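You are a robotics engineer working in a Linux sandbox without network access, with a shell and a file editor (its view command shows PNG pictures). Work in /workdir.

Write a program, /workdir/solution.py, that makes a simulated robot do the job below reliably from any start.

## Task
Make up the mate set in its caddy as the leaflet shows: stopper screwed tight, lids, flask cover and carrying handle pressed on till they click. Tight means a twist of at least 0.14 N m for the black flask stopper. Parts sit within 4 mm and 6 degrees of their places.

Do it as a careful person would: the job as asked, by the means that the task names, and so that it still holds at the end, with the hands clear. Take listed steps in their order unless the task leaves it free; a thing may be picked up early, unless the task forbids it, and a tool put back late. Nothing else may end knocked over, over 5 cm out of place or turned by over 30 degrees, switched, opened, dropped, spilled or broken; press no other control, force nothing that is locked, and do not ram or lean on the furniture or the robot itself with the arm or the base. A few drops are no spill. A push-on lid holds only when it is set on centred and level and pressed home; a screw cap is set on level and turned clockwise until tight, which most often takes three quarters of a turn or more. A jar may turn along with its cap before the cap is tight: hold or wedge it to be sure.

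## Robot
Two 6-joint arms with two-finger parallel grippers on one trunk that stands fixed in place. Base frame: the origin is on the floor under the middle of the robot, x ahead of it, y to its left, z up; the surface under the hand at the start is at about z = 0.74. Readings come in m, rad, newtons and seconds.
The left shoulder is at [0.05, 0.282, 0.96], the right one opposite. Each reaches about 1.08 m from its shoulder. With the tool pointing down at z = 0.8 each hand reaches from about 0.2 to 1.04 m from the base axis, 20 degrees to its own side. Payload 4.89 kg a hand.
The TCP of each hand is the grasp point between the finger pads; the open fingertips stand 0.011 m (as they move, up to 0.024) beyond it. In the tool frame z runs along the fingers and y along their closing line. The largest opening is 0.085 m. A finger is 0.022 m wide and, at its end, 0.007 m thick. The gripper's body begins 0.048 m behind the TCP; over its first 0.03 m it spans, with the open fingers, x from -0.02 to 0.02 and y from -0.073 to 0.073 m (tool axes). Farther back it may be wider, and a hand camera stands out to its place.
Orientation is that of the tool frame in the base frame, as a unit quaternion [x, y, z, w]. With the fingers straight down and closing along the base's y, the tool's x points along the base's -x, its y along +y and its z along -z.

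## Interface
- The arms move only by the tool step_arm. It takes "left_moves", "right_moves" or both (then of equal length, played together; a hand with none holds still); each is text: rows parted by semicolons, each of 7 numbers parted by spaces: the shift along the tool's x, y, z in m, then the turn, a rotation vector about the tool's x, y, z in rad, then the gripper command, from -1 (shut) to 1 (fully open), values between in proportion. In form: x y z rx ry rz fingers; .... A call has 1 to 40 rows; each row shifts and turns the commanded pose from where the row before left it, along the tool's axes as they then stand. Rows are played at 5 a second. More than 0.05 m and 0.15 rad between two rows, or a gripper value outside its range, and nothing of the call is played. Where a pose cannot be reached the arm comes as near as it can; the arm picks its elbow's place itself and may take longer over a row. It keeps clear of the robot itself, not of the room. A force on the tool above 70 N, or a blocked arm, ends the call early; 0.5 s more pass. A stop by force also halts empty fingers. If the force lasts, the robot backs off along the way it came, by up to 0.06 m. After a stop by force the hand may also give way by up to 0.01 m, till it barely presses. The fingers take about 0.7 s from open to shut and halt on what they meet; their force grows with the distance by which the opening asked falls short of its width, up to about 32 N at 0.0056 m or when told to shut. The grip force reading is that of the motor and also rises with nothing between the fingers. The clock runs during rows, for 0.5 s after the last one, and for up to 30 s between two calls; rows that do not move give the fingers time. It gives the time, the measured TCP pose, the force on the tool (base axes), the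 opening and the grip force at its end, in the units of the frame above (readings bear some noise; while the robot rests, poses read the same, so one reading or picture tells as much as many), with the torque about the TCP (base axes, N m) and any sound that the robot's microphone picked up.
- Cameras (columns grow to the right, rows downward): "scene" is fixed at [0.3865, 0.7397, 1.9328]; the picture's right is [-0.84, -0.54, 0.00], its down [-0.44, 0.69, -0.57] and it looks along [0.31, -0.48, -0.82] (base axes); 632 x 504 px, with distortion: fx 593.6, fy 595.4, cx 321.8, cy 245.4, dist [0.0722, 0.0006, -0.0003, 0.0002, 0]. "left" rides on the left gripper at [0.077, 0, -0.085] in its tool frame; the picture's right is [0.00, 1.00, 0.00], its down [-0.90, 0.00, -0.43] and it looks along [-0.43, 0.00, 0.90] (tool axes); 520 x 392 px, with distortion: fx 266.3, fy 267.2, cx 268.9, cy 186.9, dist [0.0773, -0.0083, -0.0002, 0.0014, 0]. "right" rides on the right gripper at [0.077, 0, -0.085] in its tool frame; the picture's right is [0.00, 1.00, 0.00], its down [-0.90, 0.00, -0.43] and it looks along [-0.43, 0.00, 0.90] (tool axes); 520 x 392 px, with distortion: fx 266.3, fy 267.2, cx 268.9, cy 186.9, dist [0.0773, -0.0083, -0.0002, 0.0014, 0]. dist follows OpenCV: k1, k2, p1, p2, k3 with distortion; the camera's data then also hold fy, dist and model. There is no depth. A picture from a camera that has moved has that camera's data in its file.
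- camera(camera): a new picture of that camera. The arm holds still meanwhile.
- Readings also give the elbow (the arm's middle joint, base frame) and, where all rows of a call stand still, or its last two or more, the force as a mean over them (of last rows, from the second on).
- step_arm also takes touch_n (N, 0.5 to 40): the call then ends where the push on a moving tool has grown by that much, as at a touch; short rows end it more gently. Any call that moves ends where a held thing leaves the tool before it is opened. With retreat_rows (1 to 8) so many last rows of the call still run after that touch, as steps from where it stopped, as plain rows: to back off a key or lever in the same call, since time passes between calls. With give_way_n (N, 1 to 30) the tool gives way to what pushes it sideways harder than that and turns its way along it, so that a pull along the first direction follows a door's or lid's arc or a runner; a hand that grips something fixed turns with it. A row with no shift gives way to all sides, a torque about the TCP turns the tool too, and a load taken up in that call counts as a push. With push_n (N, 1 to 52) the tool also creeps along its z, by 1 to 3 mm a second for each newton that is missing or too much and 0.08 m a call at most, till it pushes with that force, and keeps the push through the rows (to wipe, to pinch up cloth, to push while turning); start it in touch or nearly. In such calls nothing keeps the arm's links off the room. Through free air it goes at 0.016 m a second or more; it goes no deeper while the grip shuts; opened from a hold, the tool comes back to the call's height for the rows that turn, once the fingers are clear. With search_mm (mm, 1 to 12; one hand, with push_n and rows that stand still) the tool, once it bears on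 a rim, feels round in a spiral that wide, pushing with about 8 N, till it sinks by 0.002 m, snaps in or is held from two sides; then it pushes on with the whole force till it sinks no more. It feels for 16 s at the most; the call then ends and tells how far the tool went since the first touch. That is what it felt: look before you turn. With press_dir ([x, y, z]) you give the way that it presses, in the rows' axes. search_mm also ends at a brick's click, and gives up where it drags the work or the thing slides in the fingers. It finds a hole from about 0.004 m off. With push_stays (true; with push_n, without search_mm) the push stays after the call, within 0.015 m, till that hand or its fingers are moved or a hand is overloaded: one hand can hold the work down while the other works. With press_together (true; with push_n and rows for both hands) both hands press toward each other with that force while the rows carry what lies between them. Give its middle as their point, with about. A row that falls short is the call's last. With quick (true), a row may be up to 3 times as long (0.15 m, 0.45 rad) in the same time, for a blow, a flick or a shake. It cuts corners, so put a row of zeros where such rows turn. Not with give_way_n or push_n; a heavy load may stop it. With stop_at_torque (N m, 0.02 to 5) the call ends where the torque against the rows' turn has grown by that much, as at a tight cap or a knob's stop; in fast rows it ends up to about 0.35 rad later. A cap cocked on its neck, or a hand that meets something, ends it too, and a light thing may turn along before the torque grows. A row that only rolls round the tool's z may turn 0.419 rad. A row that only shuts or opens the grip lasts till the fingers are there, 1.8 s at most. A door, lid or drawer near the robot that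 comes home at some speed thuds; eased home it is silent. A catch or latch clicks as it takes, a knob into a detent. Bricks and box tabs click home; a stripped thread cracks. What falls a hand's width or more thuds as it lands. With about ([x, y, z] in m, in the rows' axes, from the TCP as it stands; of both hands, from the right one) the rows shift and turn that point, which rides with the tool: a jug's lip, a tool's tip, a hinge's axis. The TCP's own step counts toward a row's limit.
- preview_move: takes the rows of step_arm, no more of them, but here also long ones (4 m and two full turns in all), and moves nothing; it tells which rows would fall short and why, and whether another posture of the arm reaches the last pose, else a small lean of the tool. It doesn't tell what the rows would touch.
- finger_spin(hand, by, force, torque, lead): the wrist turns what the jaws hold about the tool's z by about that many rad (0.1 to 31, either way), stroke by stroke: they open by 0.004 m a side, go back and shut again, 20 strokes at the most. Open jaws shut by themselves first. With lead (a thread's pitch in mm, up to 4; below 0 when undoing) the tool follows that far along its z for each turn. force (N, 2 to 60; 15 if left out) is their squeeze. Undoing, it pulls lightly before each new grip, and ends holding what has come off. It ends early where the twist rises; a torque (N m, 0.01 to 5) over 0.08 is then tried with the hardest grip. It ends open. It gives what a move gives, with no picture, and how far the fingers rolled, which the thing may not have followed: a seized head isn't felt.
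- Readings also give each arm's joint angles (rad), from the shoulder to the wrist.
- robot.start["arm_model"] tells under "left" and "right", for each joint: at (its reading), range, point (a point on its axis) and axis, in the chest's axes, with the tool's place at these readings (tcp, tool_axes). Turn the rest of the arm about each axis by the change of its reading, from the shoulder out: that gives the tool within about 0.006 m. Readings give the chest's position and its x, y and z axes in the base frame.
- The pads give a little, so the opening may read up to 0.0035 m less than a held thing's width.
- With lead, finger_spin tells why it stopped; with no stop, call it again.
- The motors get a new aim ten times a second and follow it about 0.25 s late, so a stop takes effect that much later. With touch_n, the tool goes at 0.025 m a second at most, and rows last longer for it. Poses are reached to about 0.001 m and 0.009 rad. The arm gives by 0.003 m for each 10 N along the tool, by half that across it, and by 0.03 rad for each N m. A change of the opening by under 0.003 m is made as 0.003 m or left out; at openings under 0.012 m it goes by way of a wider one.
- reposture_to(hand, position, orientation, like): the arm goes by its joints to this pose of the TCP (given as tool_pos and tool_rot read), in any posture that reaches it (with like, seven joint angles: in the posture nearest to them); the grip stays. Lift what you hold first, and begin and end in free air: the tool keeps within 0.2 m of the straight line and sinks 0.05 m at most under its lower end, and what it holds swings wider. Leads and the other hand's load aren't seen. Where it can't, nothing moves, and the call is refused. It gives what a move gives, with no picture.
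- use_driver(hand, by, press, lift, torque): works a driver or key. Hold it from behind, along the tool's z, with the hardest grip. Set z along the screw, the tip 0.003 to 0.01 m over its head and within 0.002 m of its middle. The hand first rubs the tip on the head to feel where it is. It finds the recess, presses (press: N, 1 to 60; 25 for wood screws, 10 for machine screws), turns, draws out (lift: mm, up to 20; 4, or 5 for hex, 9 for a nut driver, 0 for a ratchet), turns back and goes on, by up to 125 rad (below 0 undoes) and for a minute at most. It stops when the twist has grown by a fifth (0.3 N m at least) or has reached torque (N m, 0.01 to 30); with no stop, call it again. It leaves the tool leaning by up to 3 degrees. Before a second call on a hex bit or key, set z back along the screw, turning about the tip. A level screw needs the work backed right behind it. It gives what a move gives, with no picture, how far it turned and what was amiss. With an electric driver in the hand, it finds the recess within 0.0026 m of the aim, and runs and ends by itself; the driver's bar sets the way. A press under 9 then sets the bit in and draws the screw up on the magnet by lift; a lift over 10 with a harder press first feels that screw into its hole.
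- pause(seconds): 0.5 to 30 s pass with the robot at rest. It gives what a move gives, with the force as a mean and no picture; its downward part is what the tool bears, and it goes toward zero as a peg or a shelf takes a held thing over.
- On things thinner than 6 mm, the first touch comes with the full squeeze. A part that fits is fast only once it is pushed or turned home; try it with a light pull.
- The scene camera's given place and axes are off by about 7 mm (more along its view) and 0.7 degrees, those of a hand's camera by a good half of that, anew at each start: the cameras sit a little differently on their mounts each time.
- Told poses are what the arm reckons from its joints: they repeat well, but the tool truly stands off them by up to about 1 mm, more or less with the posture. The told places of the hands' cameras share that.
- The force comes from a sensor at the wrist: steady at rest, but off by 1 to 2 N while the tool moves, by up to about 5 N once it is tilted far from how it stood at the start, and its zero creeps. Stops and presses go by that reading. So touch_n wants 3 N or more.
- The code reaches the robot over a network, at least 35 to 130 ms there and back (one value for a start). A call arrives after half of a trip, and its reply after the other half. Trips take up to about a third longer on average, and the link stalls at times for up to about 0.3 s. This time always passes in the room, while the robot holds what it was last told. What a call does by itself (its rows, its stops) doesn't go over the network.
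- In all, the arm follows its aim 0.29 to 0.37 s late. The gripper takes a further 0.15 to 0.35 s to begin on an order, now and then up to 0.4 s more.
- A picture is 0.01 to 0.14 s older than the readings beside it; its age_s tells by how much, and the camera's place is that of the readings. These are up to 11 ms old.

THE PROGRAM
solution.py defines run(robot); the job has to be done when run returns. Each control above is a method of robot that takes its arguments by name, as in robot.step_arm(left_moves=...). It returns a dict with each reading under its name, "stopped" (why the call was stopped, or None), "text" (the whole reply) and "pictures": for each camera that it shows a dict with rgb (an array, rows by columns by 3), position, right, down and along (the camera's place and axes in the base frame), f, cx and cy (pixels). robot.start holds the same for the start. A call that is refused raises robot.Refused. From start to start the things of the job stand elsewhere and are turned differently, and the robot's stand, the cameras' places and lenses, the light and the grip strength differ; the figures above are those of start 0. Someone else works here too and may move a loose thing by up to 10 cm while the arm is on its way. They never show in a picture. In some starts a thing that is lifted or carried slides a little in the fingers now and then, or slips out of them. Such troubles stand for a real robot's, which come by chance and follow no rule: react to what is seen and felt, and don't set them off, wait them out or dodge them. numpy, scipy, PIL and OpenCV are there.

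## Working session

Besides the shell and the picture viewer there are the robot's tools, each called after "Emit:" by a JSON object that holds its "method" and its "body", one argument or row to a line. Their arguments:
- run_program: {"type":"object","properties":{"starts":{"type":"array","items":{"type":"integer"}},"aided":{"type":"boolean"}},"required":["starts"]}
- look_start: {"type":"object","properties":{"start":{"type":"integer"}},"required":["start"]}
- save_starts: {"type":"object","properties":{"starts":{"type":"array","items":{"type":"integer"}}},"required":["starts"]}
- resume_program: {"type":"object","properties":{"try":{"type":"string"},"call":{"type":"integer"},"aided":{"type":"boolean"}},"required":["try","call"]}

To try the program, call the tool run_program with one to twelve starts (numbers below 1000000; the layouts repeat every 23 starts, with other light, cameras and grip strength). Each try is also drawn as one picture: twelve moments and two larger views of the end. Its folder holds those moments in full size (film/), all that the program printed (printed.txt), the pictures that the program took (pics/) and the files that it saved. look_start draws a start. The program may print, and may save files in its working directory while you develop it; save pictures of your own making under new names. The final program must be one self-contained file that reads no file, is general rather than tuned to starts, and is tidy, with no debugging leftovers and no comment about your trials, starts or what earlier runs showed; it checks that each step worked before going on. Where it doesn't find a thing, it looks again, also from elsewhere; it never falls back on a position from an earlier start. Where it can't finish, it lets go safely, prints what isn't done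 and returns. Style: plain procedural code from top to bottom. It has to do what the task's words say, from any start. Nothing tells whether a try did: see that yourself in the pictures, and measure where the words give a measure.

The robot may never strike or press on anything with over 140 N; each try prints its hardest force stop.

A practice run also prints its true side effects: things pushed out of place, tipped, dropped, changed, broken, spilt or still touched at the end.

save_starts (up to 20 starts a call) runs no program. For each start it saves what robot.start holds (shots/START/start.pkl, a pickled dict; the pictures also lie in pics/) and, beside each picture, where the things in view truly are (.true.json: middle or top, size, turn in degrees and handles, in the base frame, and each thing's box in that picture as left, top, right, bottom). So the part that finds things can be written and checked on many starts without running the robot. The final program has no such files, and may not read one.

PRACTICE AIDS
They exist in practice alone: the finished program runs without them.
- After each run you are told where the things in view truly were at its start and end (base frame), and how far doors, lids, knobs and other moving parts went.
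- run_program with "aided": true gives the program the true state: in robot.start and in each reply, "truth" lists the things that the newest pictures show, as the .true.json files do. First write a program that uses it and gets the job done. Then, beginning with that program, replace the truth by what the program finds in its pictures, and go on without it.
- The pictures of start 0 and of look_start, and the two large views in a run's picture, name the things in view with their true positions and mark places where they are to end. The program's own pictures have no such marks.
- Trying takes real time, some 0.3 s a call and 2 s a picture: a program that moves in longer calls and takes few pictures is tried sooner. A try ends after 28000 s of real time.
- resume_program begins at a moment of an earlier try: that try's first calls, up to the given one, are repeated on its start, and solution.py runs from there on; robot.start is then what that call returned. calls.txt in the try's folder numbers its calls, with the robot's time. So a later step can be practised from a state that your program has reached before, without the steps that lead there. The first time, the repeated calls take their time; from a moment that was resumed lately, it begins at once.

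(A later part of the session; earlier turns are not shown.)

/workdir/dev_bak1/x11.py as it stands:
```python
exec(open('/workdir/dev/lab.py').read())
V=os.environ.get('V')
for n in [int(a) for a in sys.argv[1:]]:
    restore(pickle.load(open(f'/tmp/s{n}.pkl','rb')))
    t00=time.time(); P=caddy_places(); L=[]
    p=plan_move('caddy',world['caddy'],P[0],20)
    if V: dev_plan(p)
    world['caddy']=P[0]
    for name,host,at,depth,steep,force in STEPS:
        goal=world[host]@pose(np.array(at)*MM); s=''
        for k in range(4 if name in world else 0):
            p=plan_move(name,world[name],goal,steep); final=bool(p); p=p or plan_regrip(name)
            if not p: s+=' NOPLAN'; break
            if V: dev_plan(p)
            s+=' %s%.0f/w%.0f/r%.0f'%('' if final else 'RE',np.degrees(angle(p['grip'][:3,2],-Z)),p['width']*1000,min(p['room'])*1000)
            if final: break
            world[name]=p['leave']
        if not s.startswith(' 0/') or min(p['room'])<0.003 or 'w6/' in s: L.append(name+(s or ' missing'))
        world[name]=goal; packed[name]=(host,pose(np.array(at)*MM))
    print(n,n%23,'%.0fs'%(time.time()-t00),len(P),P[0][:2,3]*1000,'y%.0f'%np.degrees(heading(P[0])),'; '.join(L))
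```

```bash
cd /workdir/dev; cat allplan.sh; cat build.py; cat devtail.py
```

```text
export OMP_NUM_THREADS=1 OPENBLAS_NUM_THREADS=1; cd /workdir/dev
(python x11.py 23 70 71 49 27 51 75 30 54 55 79 > /tmp/o1 2>&1 & python x11.py 80 35 13 60 84 16 63 18 88 89 44 45 > /tmp/o2 2>&1; wait); cat /tmp/o1 /tmp/o2
# build.py dev [resume_state [entry_file]] | final
import sys,glob,re
src=''.join(open(f).read() for f in sorted(glob.glob('/workdir/dev/p[0-9]*_*.py')))
if sys.argv[1]=='final':
    src=''.join(l for l in src.splitlines(True) if not l.rstrip().endswith('# DEV'))
else:
    src+=open('/workdir/dev/devtail.py').read()+'\nRESUME = %r\nENTRY = finish\n'%(sys.argv[2] if len(sys.argv)>2 else None)
    if len(sys.argv)>3: src+=open(sys.argv[3]).read()
compile(src,'solution.py','exec')
open('/workdir/solution.py','w').write(src); print(len(src.splitlines()),'lines')


# ================================================================ DEV
import pickle, sys, time, traceback, copy, os
np.set_printoptions(precision=1, suppress=True, linewidth=200)
DROPS = {}
DEV = dict(calls=0, file=None, t=0, pics=0, robot=None, truth=None)


def log(*a):
    text = ' '.join('%.1f' % v if isinstance(v, float) else str(v) for v in a)
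    if DEV['file']:
        DEV['file'].write(text + '\n'); DEV['file'].flush()
    else:
        print(text)


def dev_state():
    return dict(world=dict(world), packed=dict(packed), arms={h: {k: v for k, v in a.items() if k != 'view'} for h, a in arms.items()},
                extra={k: copy.deepcopy(globals()[k]) for k in globals().get('DEV_EXTRA', ())}, calls=DEV['calls'])


def dev_checkpoint(label):
    log('==== %s call %d t %.0f' % (label, DEV['calls'], DEV['t']))
    if DEV['file']:
        pickle.dump(dev_state(), open('state_%d.pkl' % DEV['calls'], 'wb'))


def dev_verdict(what, name, A, B, v, axes=STILL):
    c = MODELS[name]['centre']
    d = axes[:3, :3].T @ (apply(B, c) - apply(A, c)) * 1000
    r = np.degrees(axes[:3, :3].T @ Rotation.from_matrix(B[:3, :3] @ A[:3, :3].T).as_rotvec())
    log('  %s %s' % (what, name), d, r, 'n%d e%.0f w%.0f c%.0f' % (v['count'], v['edges'] * 100, v['weakest'] * 100, v['colour'] * 100))


def dev_plan(p):
    t, l = world[p['name']] @ p['take'], p['leave'] @ p['grip']
    log('plan', p['name'], p['hand'], 'pitch %.0f lean %.0f/%.0f roll %.0f/%.0f open %.0f/%.0f room %.1f/%.1f' % (
        np.degrees(angle(p['grip'][:3, 2], -Z)), np.degrees(angle(t[:3, 2], -Z)), np.degrees(angle(l[:3, 2], -Z)),
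        np.degrees(joints(p['hand'], t)[5]), np.degrees(joints(p['hand'], l)[5]), p['opening'] * 1000, p['parting'] * 1000,
        p['room'][0] * 1000, p['room'][1] * 1000), 'to', p['leave'][:3, 3] * 1000)


def dev_report(views):
    for hand in HANDS:
        log('mount', hand, difference(CAMERA, arms[hand]['camera']) * 1000)
    for name in FIXTURES + LOOSE:
        if name not in world:
            things = DEV['truth']['things'] if isinstance(DEV['truth'], dict) else DEV['truth']
            log(name, 'MISSING', [(t['centre'], t['tilt']) for t in things or () if SHORTS.get(t['name']) == name.rstrip(' 123')]); continue
        T = world[name]; c = apply(T, MODELS[name]['centre']); v = judge(best_views(views, c, 4), name, T)
        log(' ', name, c * 1000, 'y%.0f T%.0f' % (np.degrees(heading(T)), np.degrees(angle(T[:3, 2], Z))),
            'n%d e%.0f w%.0f c%.0f' % (v['count'], v['edges'] * 100, v['weakest'] * 100, v['colour'] * 100), dev_true(name, T))


def dev_truth(name):
    T = world[name]; c = apply(T, MODELS[name]['centre']); C = world['caddy']
    things = DEV['truth']['things'] if isinstance(DEV['truth'], dict) else DEV['truth']
    if not things:
        return
    mine = [t for t in things if SHORTS.get(t['name']) == name.rstrip(' 123')]
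    if not mine:
        return
    t = min(mine, key=lambda t: np.linalg.norm(t['centre'] - c))
    k = [t for t in things if t['name'] == 'mate caddy']
    if k:
        C = flat(*k[0]['centre'][:2], 0.74, np.radians(k[0]['yaw'])) @ pose([0, 0.0105, 0])
    log('  TRUTH', t['name'], apply(inverse(C), t['centre']) * 1000, 'T', t['tilt'], 'ftz', t.get('foot_top_z'), 'est-true', (c - t['centre']) * 1000)


DEV_EXTRA = ('done', 'lost')
SHORTS = {'carrying handle':'handle','mate caddy':'caddy','caddy divider':'divider','slim blue flask':'flask','small wooden mate':'mate','steel mate straw':'straw','straw brush':'brush','green yerba tin':'green tin','red sugar tin':'red tin','white pourer':'pourer','black flask stopper':'stopper','steel flask cover':'cover','green tin lid':'green lid','red tin lid':'red lid'}


def dev_true(name, T):
    c = apply(T, MODELS[name]['centre'])
    things = DEV['truth']['things'] if isinstance(DEV['truth'], dict) else DEV['truth']
    mine = [t for t in things or () if SHORTS.get(t['name']) == name.rstrip(' 123')]
    if mine:
        t = min(mine, key=lambda t: np.linalg.norm(t['centre'] - c))
        return 'est-true %s T%.0f/%d' % ((c - t['centre']) * 1000, np.degrees(angle(T[:3, 2], Z)), t['tilt'])
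    return ''


def dev_held(hand, T):
    text = dev_true(arms[hand]['held'], T)
    if text: log('     held', text)


def dev_rest(name):
    log('     rest', name, apply(world[name], MODELS[name]['centre']) * 1000, dev_true(name, world[name]))


def dev_truth_host(name):
    text = dev_true(name, world[name])
    if text: log('     host', name, text)


def dev_twist():
    things = DEV['truth']['things'] if isinstance(DEV['truth'], dict) else DEV['truth']
    log('   truth', [(t['name'][-7:], t['yaw'], t.get('foot_top_z')) for t in things or () if ('flask' in t['name'] and 'cover' not in t['name'])])


def dev_arm_drop(name):
    """Practice: decides whether the part that was just gripped will be let fall, and when."""
    rng = DEV.setdefault('rng', np.random.default_rng(int(world['left board'][1, 3] * 1e7) % 100000))
    DEV['drop'] = None
    if name not in DEV.setdefault('tried', set()) and rng.uniform() < DROPS.get(name.rstrip(' 123'), DROPS.get('*', 0)):
        DEV['drop'] = DEV['t'] + rng.uniform(1.2, 4.7)
    DEV['tried'].add(name)


def dev_drop(kw):
    hand = 'left' if 'left_moves' in kw else 'right'
    if not DEV.get('drop') or not arms[hand]['held'] or len(kw) > 1:
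        return False
    rows = kw[hand + '_moves'].split('; ')
    k = max(int((DEV['drop'] - DEV['t'] - 1.0 * (len(rows) > 5)) / 0.2), 0)
    if k >= len(rows):
        return False
    wide = min(2 * (arms[hand]['span'] + 0.012) / WIDEST - 1, 1)
    rows = (rows + ['0 0 0 0 0 0 -1'] * 4)[:min(k + 4, 40)]
    kw[hand + '_moves'] = '; '.join(r if i < k else r.rsplit(' ', 1)[0] + ' %.3f' % wide for i, r in enumerate(rows))
    log('DROP', arms[hand]['held'], 'row', k)
    DEV['drop'] = None
    return True


def dev_give_up(name, count, trouble):
    """Practice: skips a part that cannot be recovered, with all that goes on it."""
    if DROPS and count > 3 and name not in ('caddy', 'set'):
        log('GIVEUP', name, trouble)
        pickle.dump(dev_state(), open('giveup_%d.pkl' % DEV['calls'], 'wb'))
        done.update([name] + [part for part in STEPS if STEPS[part][0] == name])


class Spy:
    def __init__(self, robot):
        self.robot, self.start, self.Refused = robot, robot.start, robot.Refused
        self.tape = open('tape.pkl', 'wb')
        self.save('start', {}, robot.start)

    def save(self, name, kw, reply):
        r = dict(reply)
        r['pictures'] = {c: dict(p, rgb=cv2.imencode('.png', p['rgb'])[1]) for c, p in (reply.get('pictures') or {}).items()} if name in ('camera', 'start') else {}
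        pickle.dump((DEV['calls'], name, kw, r, dev_state() if name == 'camera' else None), self.tape); self.tape.flush()

    def __getattr__(self, name):
        def call(**kw):
            DEV['calls'] += 1
            dropped = name == 'step_arm' and dev_drop(kw)
            try:
                reply = getattr(self.robot, name)(**kw)
                if dropped:
                    reply = dict(reply, stopped='the held thing left the tool')
            except self.robot.Refused as e:
                log('#%d REFUSED' % DEV['calls'], name, str(e)); raise
            self.save(name, kw, reply)
            DEV['t'] = reply.get('t', DEV['t'])
            if name == 'camera':
                log('#%d pic %s' % (DEV['calls'], kw['camera']))
                DEV['truth'] = reply.get('truth')
                return reply
            hand = kw.get('hand') or ('left' if 'left_moves' in kw else 'right')
            opts = {k: v for k, v in kw.items() if not k.endswith('_moves') and k not in ('press_dir', 'hand')}
            extra = [l for l in reply['text'].split('\n') if l and not l.startswith(('left_', 'right_', 't:', 'chest', 'truth')) and 'joints allow' not in l and not l.startswith(('hardest press', 'stops so far'))]
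            extra = [l.split('; the commanded')[0].replace('the force on the tool changed by as much as was asked', 'touch').replace('stopped in row', 'stop').replace(' (left hand)', '').replace(' (right hand)', '') for l in extra]
            if opts or extra or reply['stopped']:
                log('#%d t%.0f %s %s' % (DEV['calls'], DEV['t'], name[:4], hand[0]), opts, 'F', np.array(reply[hand + '_force']),
                    'M', np.array(reply[hand + '_moment']) * 100, 'w%.1f' % (reply[hand + '_gripper_width'] * 1000), ' | '.join(extra)[:400])
            return reply
        return call


real_run = run


def run(robot):
    DEV['file'] = open('log.txt', 'w')
    t0 = time.process_time()
    try:
        if RESUME:
            S = pickle.load(open(RESUME, 'rb'))
            world.update(S['world']); packed.update(S['packed']); arms.update(S['arms']); DEV['calls'] = S['calls']
            for k, v in S['extra'].items():
                globals()[k].clear(); (globals()[k].update if isinstance(v, (dict, set)) else globals()[k].extend)(v)
            for a in arms.values():
                a.setdefault('clicked', False)
            spy = Spy(robot)
            if 'left_tool_pos' in robot.start:
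                note_readings(robot.start, HANDS)
            for h in HANDS:
                look(spy, h)
            ENTRY(spy)
        else:
            real_run(Spy(robot))
    except Exception:
        log(traceback.format_exc()); print(traceback.format_exc()[-500:])
    log('END t %.0f cpu %.0f' % (DEV['t'], time.process_time() - t0))
    print('t %.0f cpu %.0f packed %d troubles %d' % (DEV['t'], time.process_time() - t0, len(packed), open('log.txt').read().count('TROUBLE')))
```

```bash
cd /workdir/dev; ls /tmp/s*.pkl | wc -l; time sh allplan.sh 2>&1 | cut -c1-200 | tail -60
```

```text
29
23 22s 8 [741.3  30. ] y99 room 9s r[pourer 1]65/w18/r2>T0; green tin r35/w55/r1; screw l z841 az-21 n15
70 15s 8 [740.9 -40. ] y-107 room 4s ; red tin r35/w55/r1; screw r z841 az13 n15
71 53s 8 [711.  70.] y-90 room 32s l[handle]90/w20/r4>T90; green tin r115/w55/r7>T90 l45/w55/r4; flask l60/w55/r3; screw l z841 az-45 n15; handle l90/w20/r3
49 18s 8 [741.1 -50. ] y73 room 4s ; screw r z841 az28 n15; pourer 2 r45/w18/r3>T0 r5/w18/r5
27 12s 8 [681.7 120. ] y90 room 2s ; screw r z841 az45 n15; pourer 2 r15/w18/r2
51 44s 8 [681.4 120. ] y90 room 24s l[handle]90/w8/r4>T90; green tin l30/w55/r1; screw r z841 az45 n15; pourer 1 r20/w18/r4; handle r90/w8/r5>T90 l90/w20/r4
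75 24s 8 [741.7 -40. ] y73 room 8s ; green tin r35/w55/r8; stopper l115/w40/r4>T90 l25/w40/r4; screw r z841 az43 n15
30 15s 8 [770.7  60. ] y107 room 4s ; green tin l50/w55/r1; screw l z841 az-28 n15
54 12s 8 [741.3 -40. ] y-107 room 3s ; screw r z841 az13 n15
55 19s 8 [739.5 -50. ] y73 room 5s ; screw r z841 az28 n15; pourer 1 r30/w18/r3>T0 r0/w18/r6
79 59s 8 [741. -40.] y-107 room 24s ; red tin r65/w55/r3>T0 r0/w55/r5; flask l25/w55/r9; stopper l100/w40/r1>T90 l50/w40/r7>T0 l0/w40/r9; screw l z841 az-62 n15; pourer 1 r40/w18/r2>T0 r0/w18/r6
80 37s 8 [741.1  50. ] y-81 room 20s r[pourer 1]5/w18/r5>T0; green tin r135/w55/r2>T90 l35/w55/r8; screw l z841 az-36 n15; pourer 2 r65/w18/r2>T0 r0/w18/r6
35 54s 8 [711.3  80. ] y99 room 17s ; stopper l100/w40/r2>T90 l75/w40/r3>T0 l0/w40/r8; screw l z848 az-21 n15
13 14s 8 [680.6 120. ] y90 room 4s ; screw r z841 az45 n15
60 16s 8 [721.2  90. ] y-73 room 3s ; green tin l20/w55/r2; red tin r40/w55/r6; screw l z841 az-28 n15
84 13s 8 [710.9 -40. ] y73 room 3s ; green tin r35/w55/r1; screw r z841 az43 n15
16 15s 8 [721.4 -70. ] y73 room 3s ; divider 1 l0/w6/r12; divider 2 l0/w6/r12; red tin r35/w55/r1; screw r z841 az43 n15
63 17s 8 [740.3 -20. ] y-99 room 4s ; red tin r30/w55/r1; screw l z848 az-9 n15; pourer 1 r30/w18/r3>T0 r0/w18/r6
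18 12s 8 [741.5  30. ] y90 room 3s ; divider 1 l0/w6/r12; red tin r30/w55/r6; screw r z848 az-0 n15; pourer 1 r20/w18/r4
88 21s 8 [732.1 -50. ] y-107 room 6s ; screw l z841 az-62 n15; pourer 1 r40/w18/r3>T0 r5/w18/r5; pourer 2 r50/w18/r3>T0 r5/w18/r5
89 32s 8 [730.2  80. ] y-73 room 11s ; red tin r55/w55/r4>T0 l0/w55/r5; flask l110/w55/r10>T90 l45/w55/r6; screw l z841 az-28 n15
44 20s 8 [741.6  50. ] y99 room 6s ; red tin r45/w55/r5; flask l25/w55/r7; screw l z841 az-21 n15
45 23s 8 [680.7 120. ] y90 room 7s ; red tin r20/w55/r2; stopper l50/w40/r6>T0 l0/w40/r8; screw r z841 az45 n15; pourer 1 l45/w18/r3>T0 l0/w18/r6
real	4m55.446s
user	9m6.883s
sys	0m4.750s
```

```bash
cd /workdir/dev; cat p9_job.py
```

```text
# ---------------------------------------------------------------- handling

PECKS = [(0, 0), (0, 1), (0, -1), (1.3, 0), (-1.3, 0), (1.4, 1.8), (-1.4, -1.8), (1.4, -1.8), (-1.4, 1.8), (2.8, 0), (-2.8, 0),
         (0, 3), (0, -3)]


def let_go(robot, hand, opening):
    """Opens the fingers and draws them back."""
    arm = arms[hand]
    if arm['held']:
        world[arm['held']], arm['held'] = arm['at'] @ arm['hold'], None
    set_fingers(robot, hand, opening)
    glide(robot, hand, arm['at'] @ pose(-Z * STANDOFF), 0.02)


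def feel_ground(robot, hand, width):
    """Feels for the ground with the open fingers, and stands so that they will just clear it when shut to that width."""
    arm = arms[hand]
    start, advance = arm['at'], fingertip(width) - fingertip(arm['width'])
    touched = glide(robot, hand, start @ pose(Z * (advance + 0.006)), 0.002, touch_n=4)
    log('ground', bool(touched), (difference(start, arm['at'])[2] - advance) * 1000)  # DEV
    glide(robot, hand, arm['at'] @ pose(-Z * (advance + 0.0006)) if touched else start)


def close_on(robot, hand, name, tool, width, opening):
    """Comes to a grip (a tool pose in the thing's axes), looking on the way, and shuts the fingers there."""
    arm = arms[hand]
    set_fingers(robot, hand, opening)
    travel(robot, hand, world[name] @ tool @ pose(-Z * STANDOFF))
    views = [look(robot, hand)]
    expect(name, views)
    glide(robot, hand, world[name] @ tool @ pose(-Z * (STANDOFF - 0.01)))
    if not glide(robot, hand, world[name] @ tool, touch_n=6) and confirm(name, views + [look(robot, hand)]):
        tips = apply(arm['at'], gripper_balls(width)[gripper_balls(width)[:, 3] == 0, :3])
        if name in RACKS and (tips[:, 2] - ground(tips)).min() < 0.005:
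            feel_ground(robot, hand, width)
        set_fingers(robot, hand, 0)
        log('width', arm['width'] * 1000, width * 1000)  # DEV
        if abs(arm['width'] - width) < 0.004:
            return
    let_go(robot, hand, opening)
    raise Trouble('the fingers did not get hold of the %s' % name)


def take(robot, plan):
    """Grips a thing as planned and lifts it."""
    hand, name = plan['hand'], plan['name']
    arm = arms[hand]
    dev_plan(plan)  # DEV
    park(robot, other(hand))
    failed_grips.append((name, plan['grip']))
    close_on(robot, hand, name, plan['take'], plan['width'], plan['opening'])
    off = difference(world.pop(name) @ plan['take'], arm['at'])
    log('grip off', off * 1000)  # DEV
    arm.update(held=name, hold=inverse(plan['grip'] @ nudge(off * [1, 0, 1, 0, 1, 0])), span=plan['width'])
    dev_arm_drop(name)  # DEV
    glide(robot, hand, pose(Z * LIFT) @ arm['at'], 0.02)
    confirm_load(hand, [look(robot, hand)])
    failed_grips.pop()
    lost.pop(name, None)


def stance_at(hand, goal):
    """The twin of the goal at which the held thing is best left, and the opening with which to leave it; or None."""
    arm = arms[hand]
    _, room, tool, opening = best_stance(hand, arm['held'], goal, inverse(arm['hold']), arm['span'])
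    return (tool @ arm['hold'], opening) if room > -0.001 else None


def above(hand, seat):
    """How high the held thing stands over its seat."""
    return (arms[hand]['at'] @ arms[hand]['hold'])[2, 3] - seat[2, 3]


def review_load(robot, hand):
    """Looks whether the held thing has moved in the fingers; a doubtful look changes nothing."""
    with contextlib.suppress(Trouble):
        confirm_load(hand, [look(robot, hand)])


def put_aside(robot, hand, goals=()):
    """Sets the held thing down on the table: at one of the goals, at another resting place, or else just as it hangs."""
    arm, name = arms[hand], arms[hand]['held']
    park(robot, other(hand))
    now = arm['at'] @ arm['hold']
    for goal in [*goals, *resting_poses(name, now), *free_poses(name, pose(axes=now[:3, :3]), now[:3, 3], 6)]:
        goal, opening = stance_at(hand, goal) or (None, None)
        if opening and route(hand, pose(Z * 0.03) @ goal @ inverse(arm['hold'])):
            break
    else:
        raise Trouble('there is no place to set the %s down' % name)
    travel(robot, hand, pose(Z * 0.03) @ goal @ inverse(arm['hold']))
    review_load(robot, hand)
    glide(robot, hand, pose(Z * 0.025) @ goal @ inverse(arm['hold']))
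    glide(robot, hand, pose(-Z * 0.008) @ goal @ inverse(arm['hold']), 0.003, touch_n=5)
    log('down', above(hand, goal) * 1000)  # DEV
    let_go(robot, hand, opening)
    world[name] = pose(-Z * headroom(name, goal).min()) @ goal
    if not confirm(name, [look(robot, hand)]):
        inspect(robot, name)


def vantage(hand, hover, seat, host):
    """A tool pose near hover from which the camera sees most of the host round the seat, past the load."""
    shifts = [compass(a) * out + Z * up for up in (0, 0.03, 0.07) for out in (0.035, 0.06) for a in circle(8)]
    tools = np.array([pose(shift) @ hover for shift in shifts if seat[0, 3] + shift[0] > table_edge() + 0.045])
    gaps, merits = clearance(hand, tools, arms[hand]['width'], load_of(hand)), []
    for T, gap in zip(tools, gaps):
        view = taken_from(arms[hand]['view'], T)
        points = edge_marks(view, MODELS[host], world[host], {**world, **view['loads']})[0]
        near = np.exp(-0.5 * (np.linalg.norm(points - seat[:3, 3], axis=1) / 0.06) ** 2)
        merits.append((near / np.linalg.norm(points - camera_of(view)[:3, 3], axis=1)).sum() * np.clip(gap / 0.012, -1, 1))
    return tools[np.argmax(merits)]


def press(robot, hand, force, rows=5):
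    down = (arms[hand]['at'][:3, :3].T @ -Z).tolist()
    play(robot, hand, [np.zeros(6)] * rows, push_n=force, press_dir=down)


def feel_in(robot, hand, seat):
    """Lowers the held part onto its seat and pecks round where it meets a rim.

    If it does not go in, or meets nothing where its seat should be, it is raised again.
    """
    arm, name = arms[hand], arms[hand]['held']
    entry, caught = np.array(STEPS[name][2:4]) * MM
    height = entry + 0.003
    for x, y in PECKS:
        aim = seat @ pose([x * MM, y * MM, 0]) @ inverse(arm['hold'])
        glide(robot, hand, pose(Z * (height + 0.003)) @ aim)
        glide(robot, hand, pose(-Z * 0.005) @ aim, 0.003, touch_n=5)
        if above(hand, seat) > caught and x == y == 0:
            review_load(robot, hand)
        height = above(hand, seat)
        log('touch', (x, y), height * 1000, difference(seat, arm['at'] @ arm['hold']) * 1000)  # DEV
        if height < -0.004:
            break
        if height < caught:
            return
    glide(robot, hand, pose(Z * (entry + 0.02 - height)) @ arm['at'], 0.02)
    raise Trouble('the %s does not go in' % name)


def line_up(robot, hand, seat, watched):
    """Carries the held part over its seat, looks at both, and returns the seat as it truly stands.

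    If watched, the other hand does the looking. It also does where the hand cannot see the foot of its load.
    """
    arm, name = arms[hand], arms[hand]['held']
    host, entry = STEPS[name][0], STEPS[name][2] * MM
    local, hover = inverse(world[host]) @ seat, pose(Z * (entry + 0.02)) @ seat @ inverse(arm['hold'])
    watched = watched or name == 'handle' or angle(hover[:3, 2], -Z) > 1.2
    watched = watched or DEV.get('watch')  # DEV
    park(robot, other(hand))
    travel(robot, hand, hover if watched else vantage(hand, hover, seat, host))
    if watched:
        rim = apply(world[host], MODELS[host]['edges'][::2, :3])
        rim = rim[np.linalg.norm(rim - apply(seat, Z * entry), axis=1) < 0.06]
        views = look_round(robot, other(hand), np.vstack([apply(arm['at'], load_of(hand)), rim]), world)
    else:
        views = [look(robot, hand)]
    confirm_load(hand, views)
    if host != 'caddy':
        confirm('caddy', views)
    expect(host, views)
    seat = world[host] @ local
    park(robot, other(hand))
    travel(robot, hand, pose(Z * (entry + 0.02)) @ seat @ inverse(arm['hold']))
    if not watched:
        glide(robot, hand, pose(Z * (entry + 0.012)) @ seat @ inverse(arm['hold']))
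        confirm_load(hand, [look(robot, hand)])
    dev_truth_host(host)  # DEV
    return seat


def insert(robot, hand, watched):
    """Feels the held part in, presses it home, lets go and looks again."""
    arm, name = arms[hand], arms[hand]['held']
    host, at, _, _, _, forces = STEPS[name]
    seat, opening = stance_at(hand, seat_of(name)) or (None, None)
    if seat is None:
        raise Trouble('the %s cannot be put in as it is held' % name)
    seat = line_up(robot, hand, seat, watched)
    arm['clicked'] = False
    feel_in(robot, hand, seat)
    for force in forces:
        if not arm['clicked']:
            press(robot, hand, force)
            log('pressed', force, above(hand, seat) * 1000)  # DEV
    if arm['clicked'] if name in CLICKING else name in SNUG and abs(above(hand, seat)) < 0.0022:
        done.add(name)
    let_go(robot, hand, opening)
    world[name], packed[name] = seat, (host, pose(np.array(at) * MM))
    if name != 'stopper':
        check_seated(name, look(robot, hand))


def true_up(robot, top, vessel):
    """Where a vessel stands off the middle of its cell, lifts it a little by its top part and sets it there."""
    for _ in range(2):
        shift = (seat_of(vessel) - world[top])[:3, 3] * [1, 1, 0]
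        log('off centre', shift[:2] * 1000)  # DEV
        plan = np.linalg.norm(shift) > 0.0022 and plan_move(top, world[top], [world[top]], 30)
        if not plan:
            return
        hand = plan['hand']
        park(robot, other(hand))
        close_on(robot, hand, top, plan['take'], plan['width'], plan['opening'])
        goal = pose(shift) @ world[top] @ plan['take']
        glide(robot, hand, pose(Z * 0.004) @ arms[hand]['at'], 0.002)
        glide(robot, hand, pose(Z * 0.004) @ goal, 0.002)
        glide(robot, hand, goal, 0.002, touch_n=6)
        let_go(robot, hand, plan['opening'])
        world[top] = pose(shift) @ world[top]
        check_seated(top, look(robot, hand))


def press_from_above(robot, name):
    """Presses a part with the tips of the shut fingers, till it clicks or is level with its seat."""
    top = facing(Z * (MODELS[name]['hull'][:, 2].max() + 0.012 + fingertip(0)), 0)
    stances = {hand: best_stance(hand, name, levelled(name, world[name]), top, 0) for hand in HANDS}
    hand = max(HANDS, key=lambda hand: stances[hand][0])
    arm, (_, room, tool, _) = arms[hand], stances[hand]
    if room < 0.002:
        raise Trouble('there is no way to press on the %s' % name)
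    park(robot, other(hand))
    set_fingers(robot, hand, 0)
    travel(robot, hand, pose(Z * 0.03) @ tool)
    arm['clicked'] = False
    glide(robot, hand, pose(-Z * 0.02) @ tool, 0.005, touch_n=5)
    press(robot, hand, 32, 10)
    height = arm['at'][2, 3] - tool[2, 3] + 0.012
    log('pressed from above', height * 1000)  # DEV
    if arm['clicked'] or name in SNUG and height < 0.003:
        done.add(name)
    glide(robot, hand, pose(Z * STANDOFF) @ arm['at'], 0.02)
    set_fingers(robot, hand, WIDEST)
    check_seated(name, look(robot, hand))
    if name not in done:
        raise Trouble('the %s does not go home' % name)


def turn_stopper(robot, hand, top, span):
    """Turns the stopper in strokes of that span from the pose top, till it is snug, and then on in small steps.

    From stroke to stroke the hand yields to what pushes it sideways, and so finds the stopper's axis.
    """
    arm, snug = arms[hand], False
    for _ in range(int(20 / span) + 3):
        set_fingers(robot, hand, 0)
        if abs(arm['width'] - 0.04) > 0.004:
            del packed['stopper']
            raise Trouble('the fingers did not get hold of the stopper')
        if snug:
            for _ in range(12):
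                play(robot, hand, [np.r_[0, 0, 0, 0, 0, 0.07]] + [np.zeros(6)] * 2)
                log('twist', arm['twist'] * 100)  # DEV
                if arm['twist'] > 2.5 * TIGHT:
                    break
            if arm['twist'] > 1.5 * TIGHT:
                return
        rolls = [] if snug else [np.r_[0, 0, 0, 0, 0, span / 30]] * 30
        snug = bool(rolls and play(robot, hand, rolls, push_n=5, stop_at_torque=TIGHT)['stopped']) or arm['twist'] > TIGHT
        top = pose(arm['force'] * [0.2 * MM, 0.2 * MM, 0]) @ top
        set_fingers(robot, hand, 0.056)
        play(robot, hand, steps_along(sweep(hand, arm['at'], top, 0.047)))
    raise Trouble('the stopper does not get tight')


def screw_tight(robot):
    """One hand holds the flask while the other screws the stopper in."""
    helper, tool, stroke = plan_screwing()
    worker, flask = other(helper), world['flask']
    log('screw', helper, tool[:3, 3] * 1000, tool[:3, 2] * 100, len(stroke))  # DEV
    park(robot, worker)
    close_on(robot, helper, 'flask', inverse(flask) @ tool, 0.0552, 0.075)
    world['flask'] = flask
    try:
        set_fingers(robot, worker, 0.056)
        travel(robot, worker, stroke[0] @ pose(-Z * STANDOFF))
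        expect('flask', [look(robot, worker)])
        dev_truth_host('flask')  # DEV
        top = pose((world['flask'] - flask)[:3, 3] * [1, 1, 0]) @ stroke[0]
        glide(robot, worker, top @ pose(-Z * 0.03))
        if glide(robot, worker, top, touch_n=6):
            del packed['stopper']
            raise Trouble('the fingers met something at the stopper')
        turn_stopper(robot, worker, top, (len(stroke) - 1) * np.pi / 12)
        packed['stopper'] = ('flask', pose(Z * 0.129))
        world['stopper'] = world['flask'] @ packed['stopper'][1]
    finally:
        let_go(robot, worker, 0.056)
        look(robot, worker)  # DEV
        dev_twist()  # DEV
        park(robot, worker)
        let_go(robot, helper, 0.075)


# ---------------------------------------------------------------- the job

TIGHT = 0.14
CLICKING = ('red lid', 'green lid', 'cover', 'handle')
SNUG = (*DIVIDERS, *POURERS)
TOPS = {'mate': 'mate', 'red lid': 'red tin', 'green lid': 'green tin', 'cover': 'flask'}
STEPS = {   # part: what it goes on and where; heights over that at which it enters and is surely in (mm); steepest grip; pushes
    'divider 1': ('caddy', (-68, 0, 8), 38, 30, 30, [14]),
    'divider 2': ('caddy', (0, 0, 8), 38, 30, 30, [14]),
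    'divider 3': ('caddy', (68, 0, 8), 38, 30, 30, [14]),
    'green tin': ('caddy', (-34, 0, 8), 66, 6, 60, [6]),
    'red tin': ('caddy', (34, 0, 8), 66, 6, 60, [6]),
    'mate': ('caddy', (102, 0, 8), 66, 6, 60, [6]),
    'flask': ('caddy', (-102, 0, 8), 66, 6, 60, [6]),
    'stopper': ('flask', (0, 0, 134.5), 8, 3, 30, []),
    'pourer 1': ('green tin', (0, 0, 69), 7, 4, 20, [18]),
    'pourer 2': ('red tin', (0, 0, 69), 7, 4, 20, [18]),
    'red lid': ('red tin', (0, 0, 64.5), 31, 6, 20, [12, 18, 24]),
    'green lid': ('green tin', (0, 0, 64.5), 31, 6, 20, [12, 18, 24]),
    'cover': ('flask', (0, 0, 126), 31, 6, 20, [12, 18, 24]),
    'straw': ('caddy', (-68, -50, 6), 50, 15, 40, [5]),
    'brush': ('caddy', (68, -50, 6), 50, 15, 40, [5]),
    'handle': ('caddy', (0, 0, 18), 28, 20, 20, [12, 18, 24])}


def holder(name):
    return next((hand for hand in HANDS if arms[hand]['held'] == name), None)


def seat_of(name):
    return world[STEPS[name][0]] @ pose(np.array(STEPS[name][1]) * MM)


def seated(name):
    """Whether a part rests at its seat, as far as can be seen."""
    if name not in world:
        return False
    shift = apply(world[name], MODELS[name]['centre']) - apply(seat_of(name), MODELS[name]['centre'])
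    return np.hypot(*shift[:2]) < (0.009 if name in SLENDER else 0.0055) and abs(shift[2]) < 0.008 and angle(world[name][:3, 2], Z) < 0.2


def check_seated(name, view):
    confirm('caddy', [view])
    if not confirm(name, [view]) or not seated(name):
        if name not in done:
            del packed[name]
        raise Trouble('the %s does not sit in its place' % name)


def undone():
    return [name for name in ('caddy', *STEPS) if name not in done]


def fetch(robot, name, mishaps):
    """Takes a part so that it can be put in; first changes its attitude or clears a neighbour away if need be."""
    for _ in range(6):
        world[name] = levelled(name, world[name])
        if name not in RACKS and (mishaps or name == 'stopper') or angle(world[name][:3, 2], Z) > (0.1 if name in RACKS else 0.001):
            inspect(robot, name)
        plan = plan_fetch(name) or plan_clearing(name, plan_fetch)
        if not plan:
            failed_grips.clear()
            break
        take(robot, plan)
        if 'direct' in plan:
            return
        put_aside(robot, plan['hand'], [plan['goal']])
    raise Trouble('there is no way to grip the %s' % name)


def make_room(robot):
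    """While the caddy is still empty, brings in what would be out of reach behind it later."""
    for name in boxed_in():
        plan = plan_aside(name) or plan_clearing(name, plan_aside)
        if plan:
            take(robot, plan)
            put_aside(robot, plan['hand'], [plan['goal']])


def place_caddy(robot, mishaps):
    """Sets the caddy where both hands can work on it."""
    if not holder('caddy'):
        fetch(robot, 'caddy', mishaps)
    put_aside(robot, holder('caddy'))


def pack(robot, name, mishaps):
    """Puts one part in its place and makes it fast. One that will not go home is set on anew."""
    if holder(name) and (mishaps % 2 == 0 and name not in RACKS or not stance_at(holder(name), seat_of(name))):
        put_aside(robot, holder(name))
    if not packed and not holder(name):
        make_room(robot)
    if not seated(name) or name in packed and name != 'stopper' and mishaps in (2, 4):
        packed.pop(name, None)
        if not holder(name):
            fetch(robot, name, mishaps)
        insert(robot, holder(name), mishaps % 2 == 1 or mishaps > 0 and name in RACKS)
    packed.setdefault(name, (STEPS[name][0], pose(np.array(STEPS[name][1]) * MM)))
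    if name == 'stopper':
        screw_tight(robot)
    elif name in CLICKING + SNUG and name not in done:
        press_from_above(robot, name)
    done.add(name)
    if name in TOPS:
        true_up(robot, name, TOPS[name])
    dev_truth(name)  # DEV


def recover(robot, number):
    """After a mishap: feels whether the loads are still there, and looks at the whole table again."""
    for hand in HANDS:
        name, arms[hand]['held'] = arms[hand]['held'], None
        if name:
            set_fingers(robot, hand, 0)
            arms[hand]['held'] = name if arms[hand]['width'] > 0.003 else None
            lost[name] = apply(arms[hand]['at'] @ arms[hand]['hold'], MODELS[name]['centre'])
        glide(robot, hand, raised(hand, arms[hand]['at'], min(arms[hand]['at'][2, 3] + 0.05, 1.1)), 0.02)
    look_again(robot, number)


def work(robot):
    """Takes the steps in their order. After a mishap it looks round and tries again; at the end it looks round once more."""
    mishaps, shaken, checked = collections.Counter(), False, False
    while True:
        name = (undone() + ['set'])[0]
        if name == 'set' and checked:
            return
        try:
            if shaken or name == 'set':
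                recover(robot, mishaps[name] // 2 + (name in missing() and mishaps[name] == 0))
                shaken, checked = False, name == 'set'
                continue
            dev_checkpoint(name)  # DEV
            for hand in HANDS:
                if arms[hand]['held'] not in (None, name):
                    put_aside(robot, hand)
            if name in missing():
                inspect(robot, name)
            if name == 'caddy':
                place_caddy(robot, mishaps[name])
            else:
                pack(robot, name, mishaps[name])
            done.add(name)
        except (Trouble, robot.Refused) as trouble:
            log('TROUBLE', trouble)  # DEV
            mishaps[name], shaken = mishaps[name] + 1, True
            dev_give_up(name, mishaps[name], trouble)  # DEV
            if mishaps[name] > 8:
                raise Trouble(trouble)


def run(robot):
    for hand, side in zip(HANDS, BOTH):
        arms[hand] = dict(side=side, base=np.array(robot.start['chest position']) + [0.06, 0.42 * side, 0], grip=1.0,
                          offset=np.zeros(3), held=None, hold=None, clicked=False, camera=CAMERA, white=np.full(3, 160.0))
    note_readings(robot.start, HANDS)
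    learn_room(robot)
    finish(robot)


def finish(robot):
    try:
        work(robot)
    except Trouble as trouble:
        print('Stopped: %s.' % trouble)
    for hand in HANDS:
        with contextlib.suppress(Trouble, robot.Refused):
            if arms[hand]['held']:
                put_aside(robot, hand)
            park(robot, hand)
    print('Not done: %s.' % ', '.join(undone()) if undone() else 'The set is made up.')
```

```bash
cd /workdir/dev; python build.py dev; echo "DROPS = {'*': 0.6, 'caddy': .3}" >> ../solution.py
```

```text
2273 lines
```

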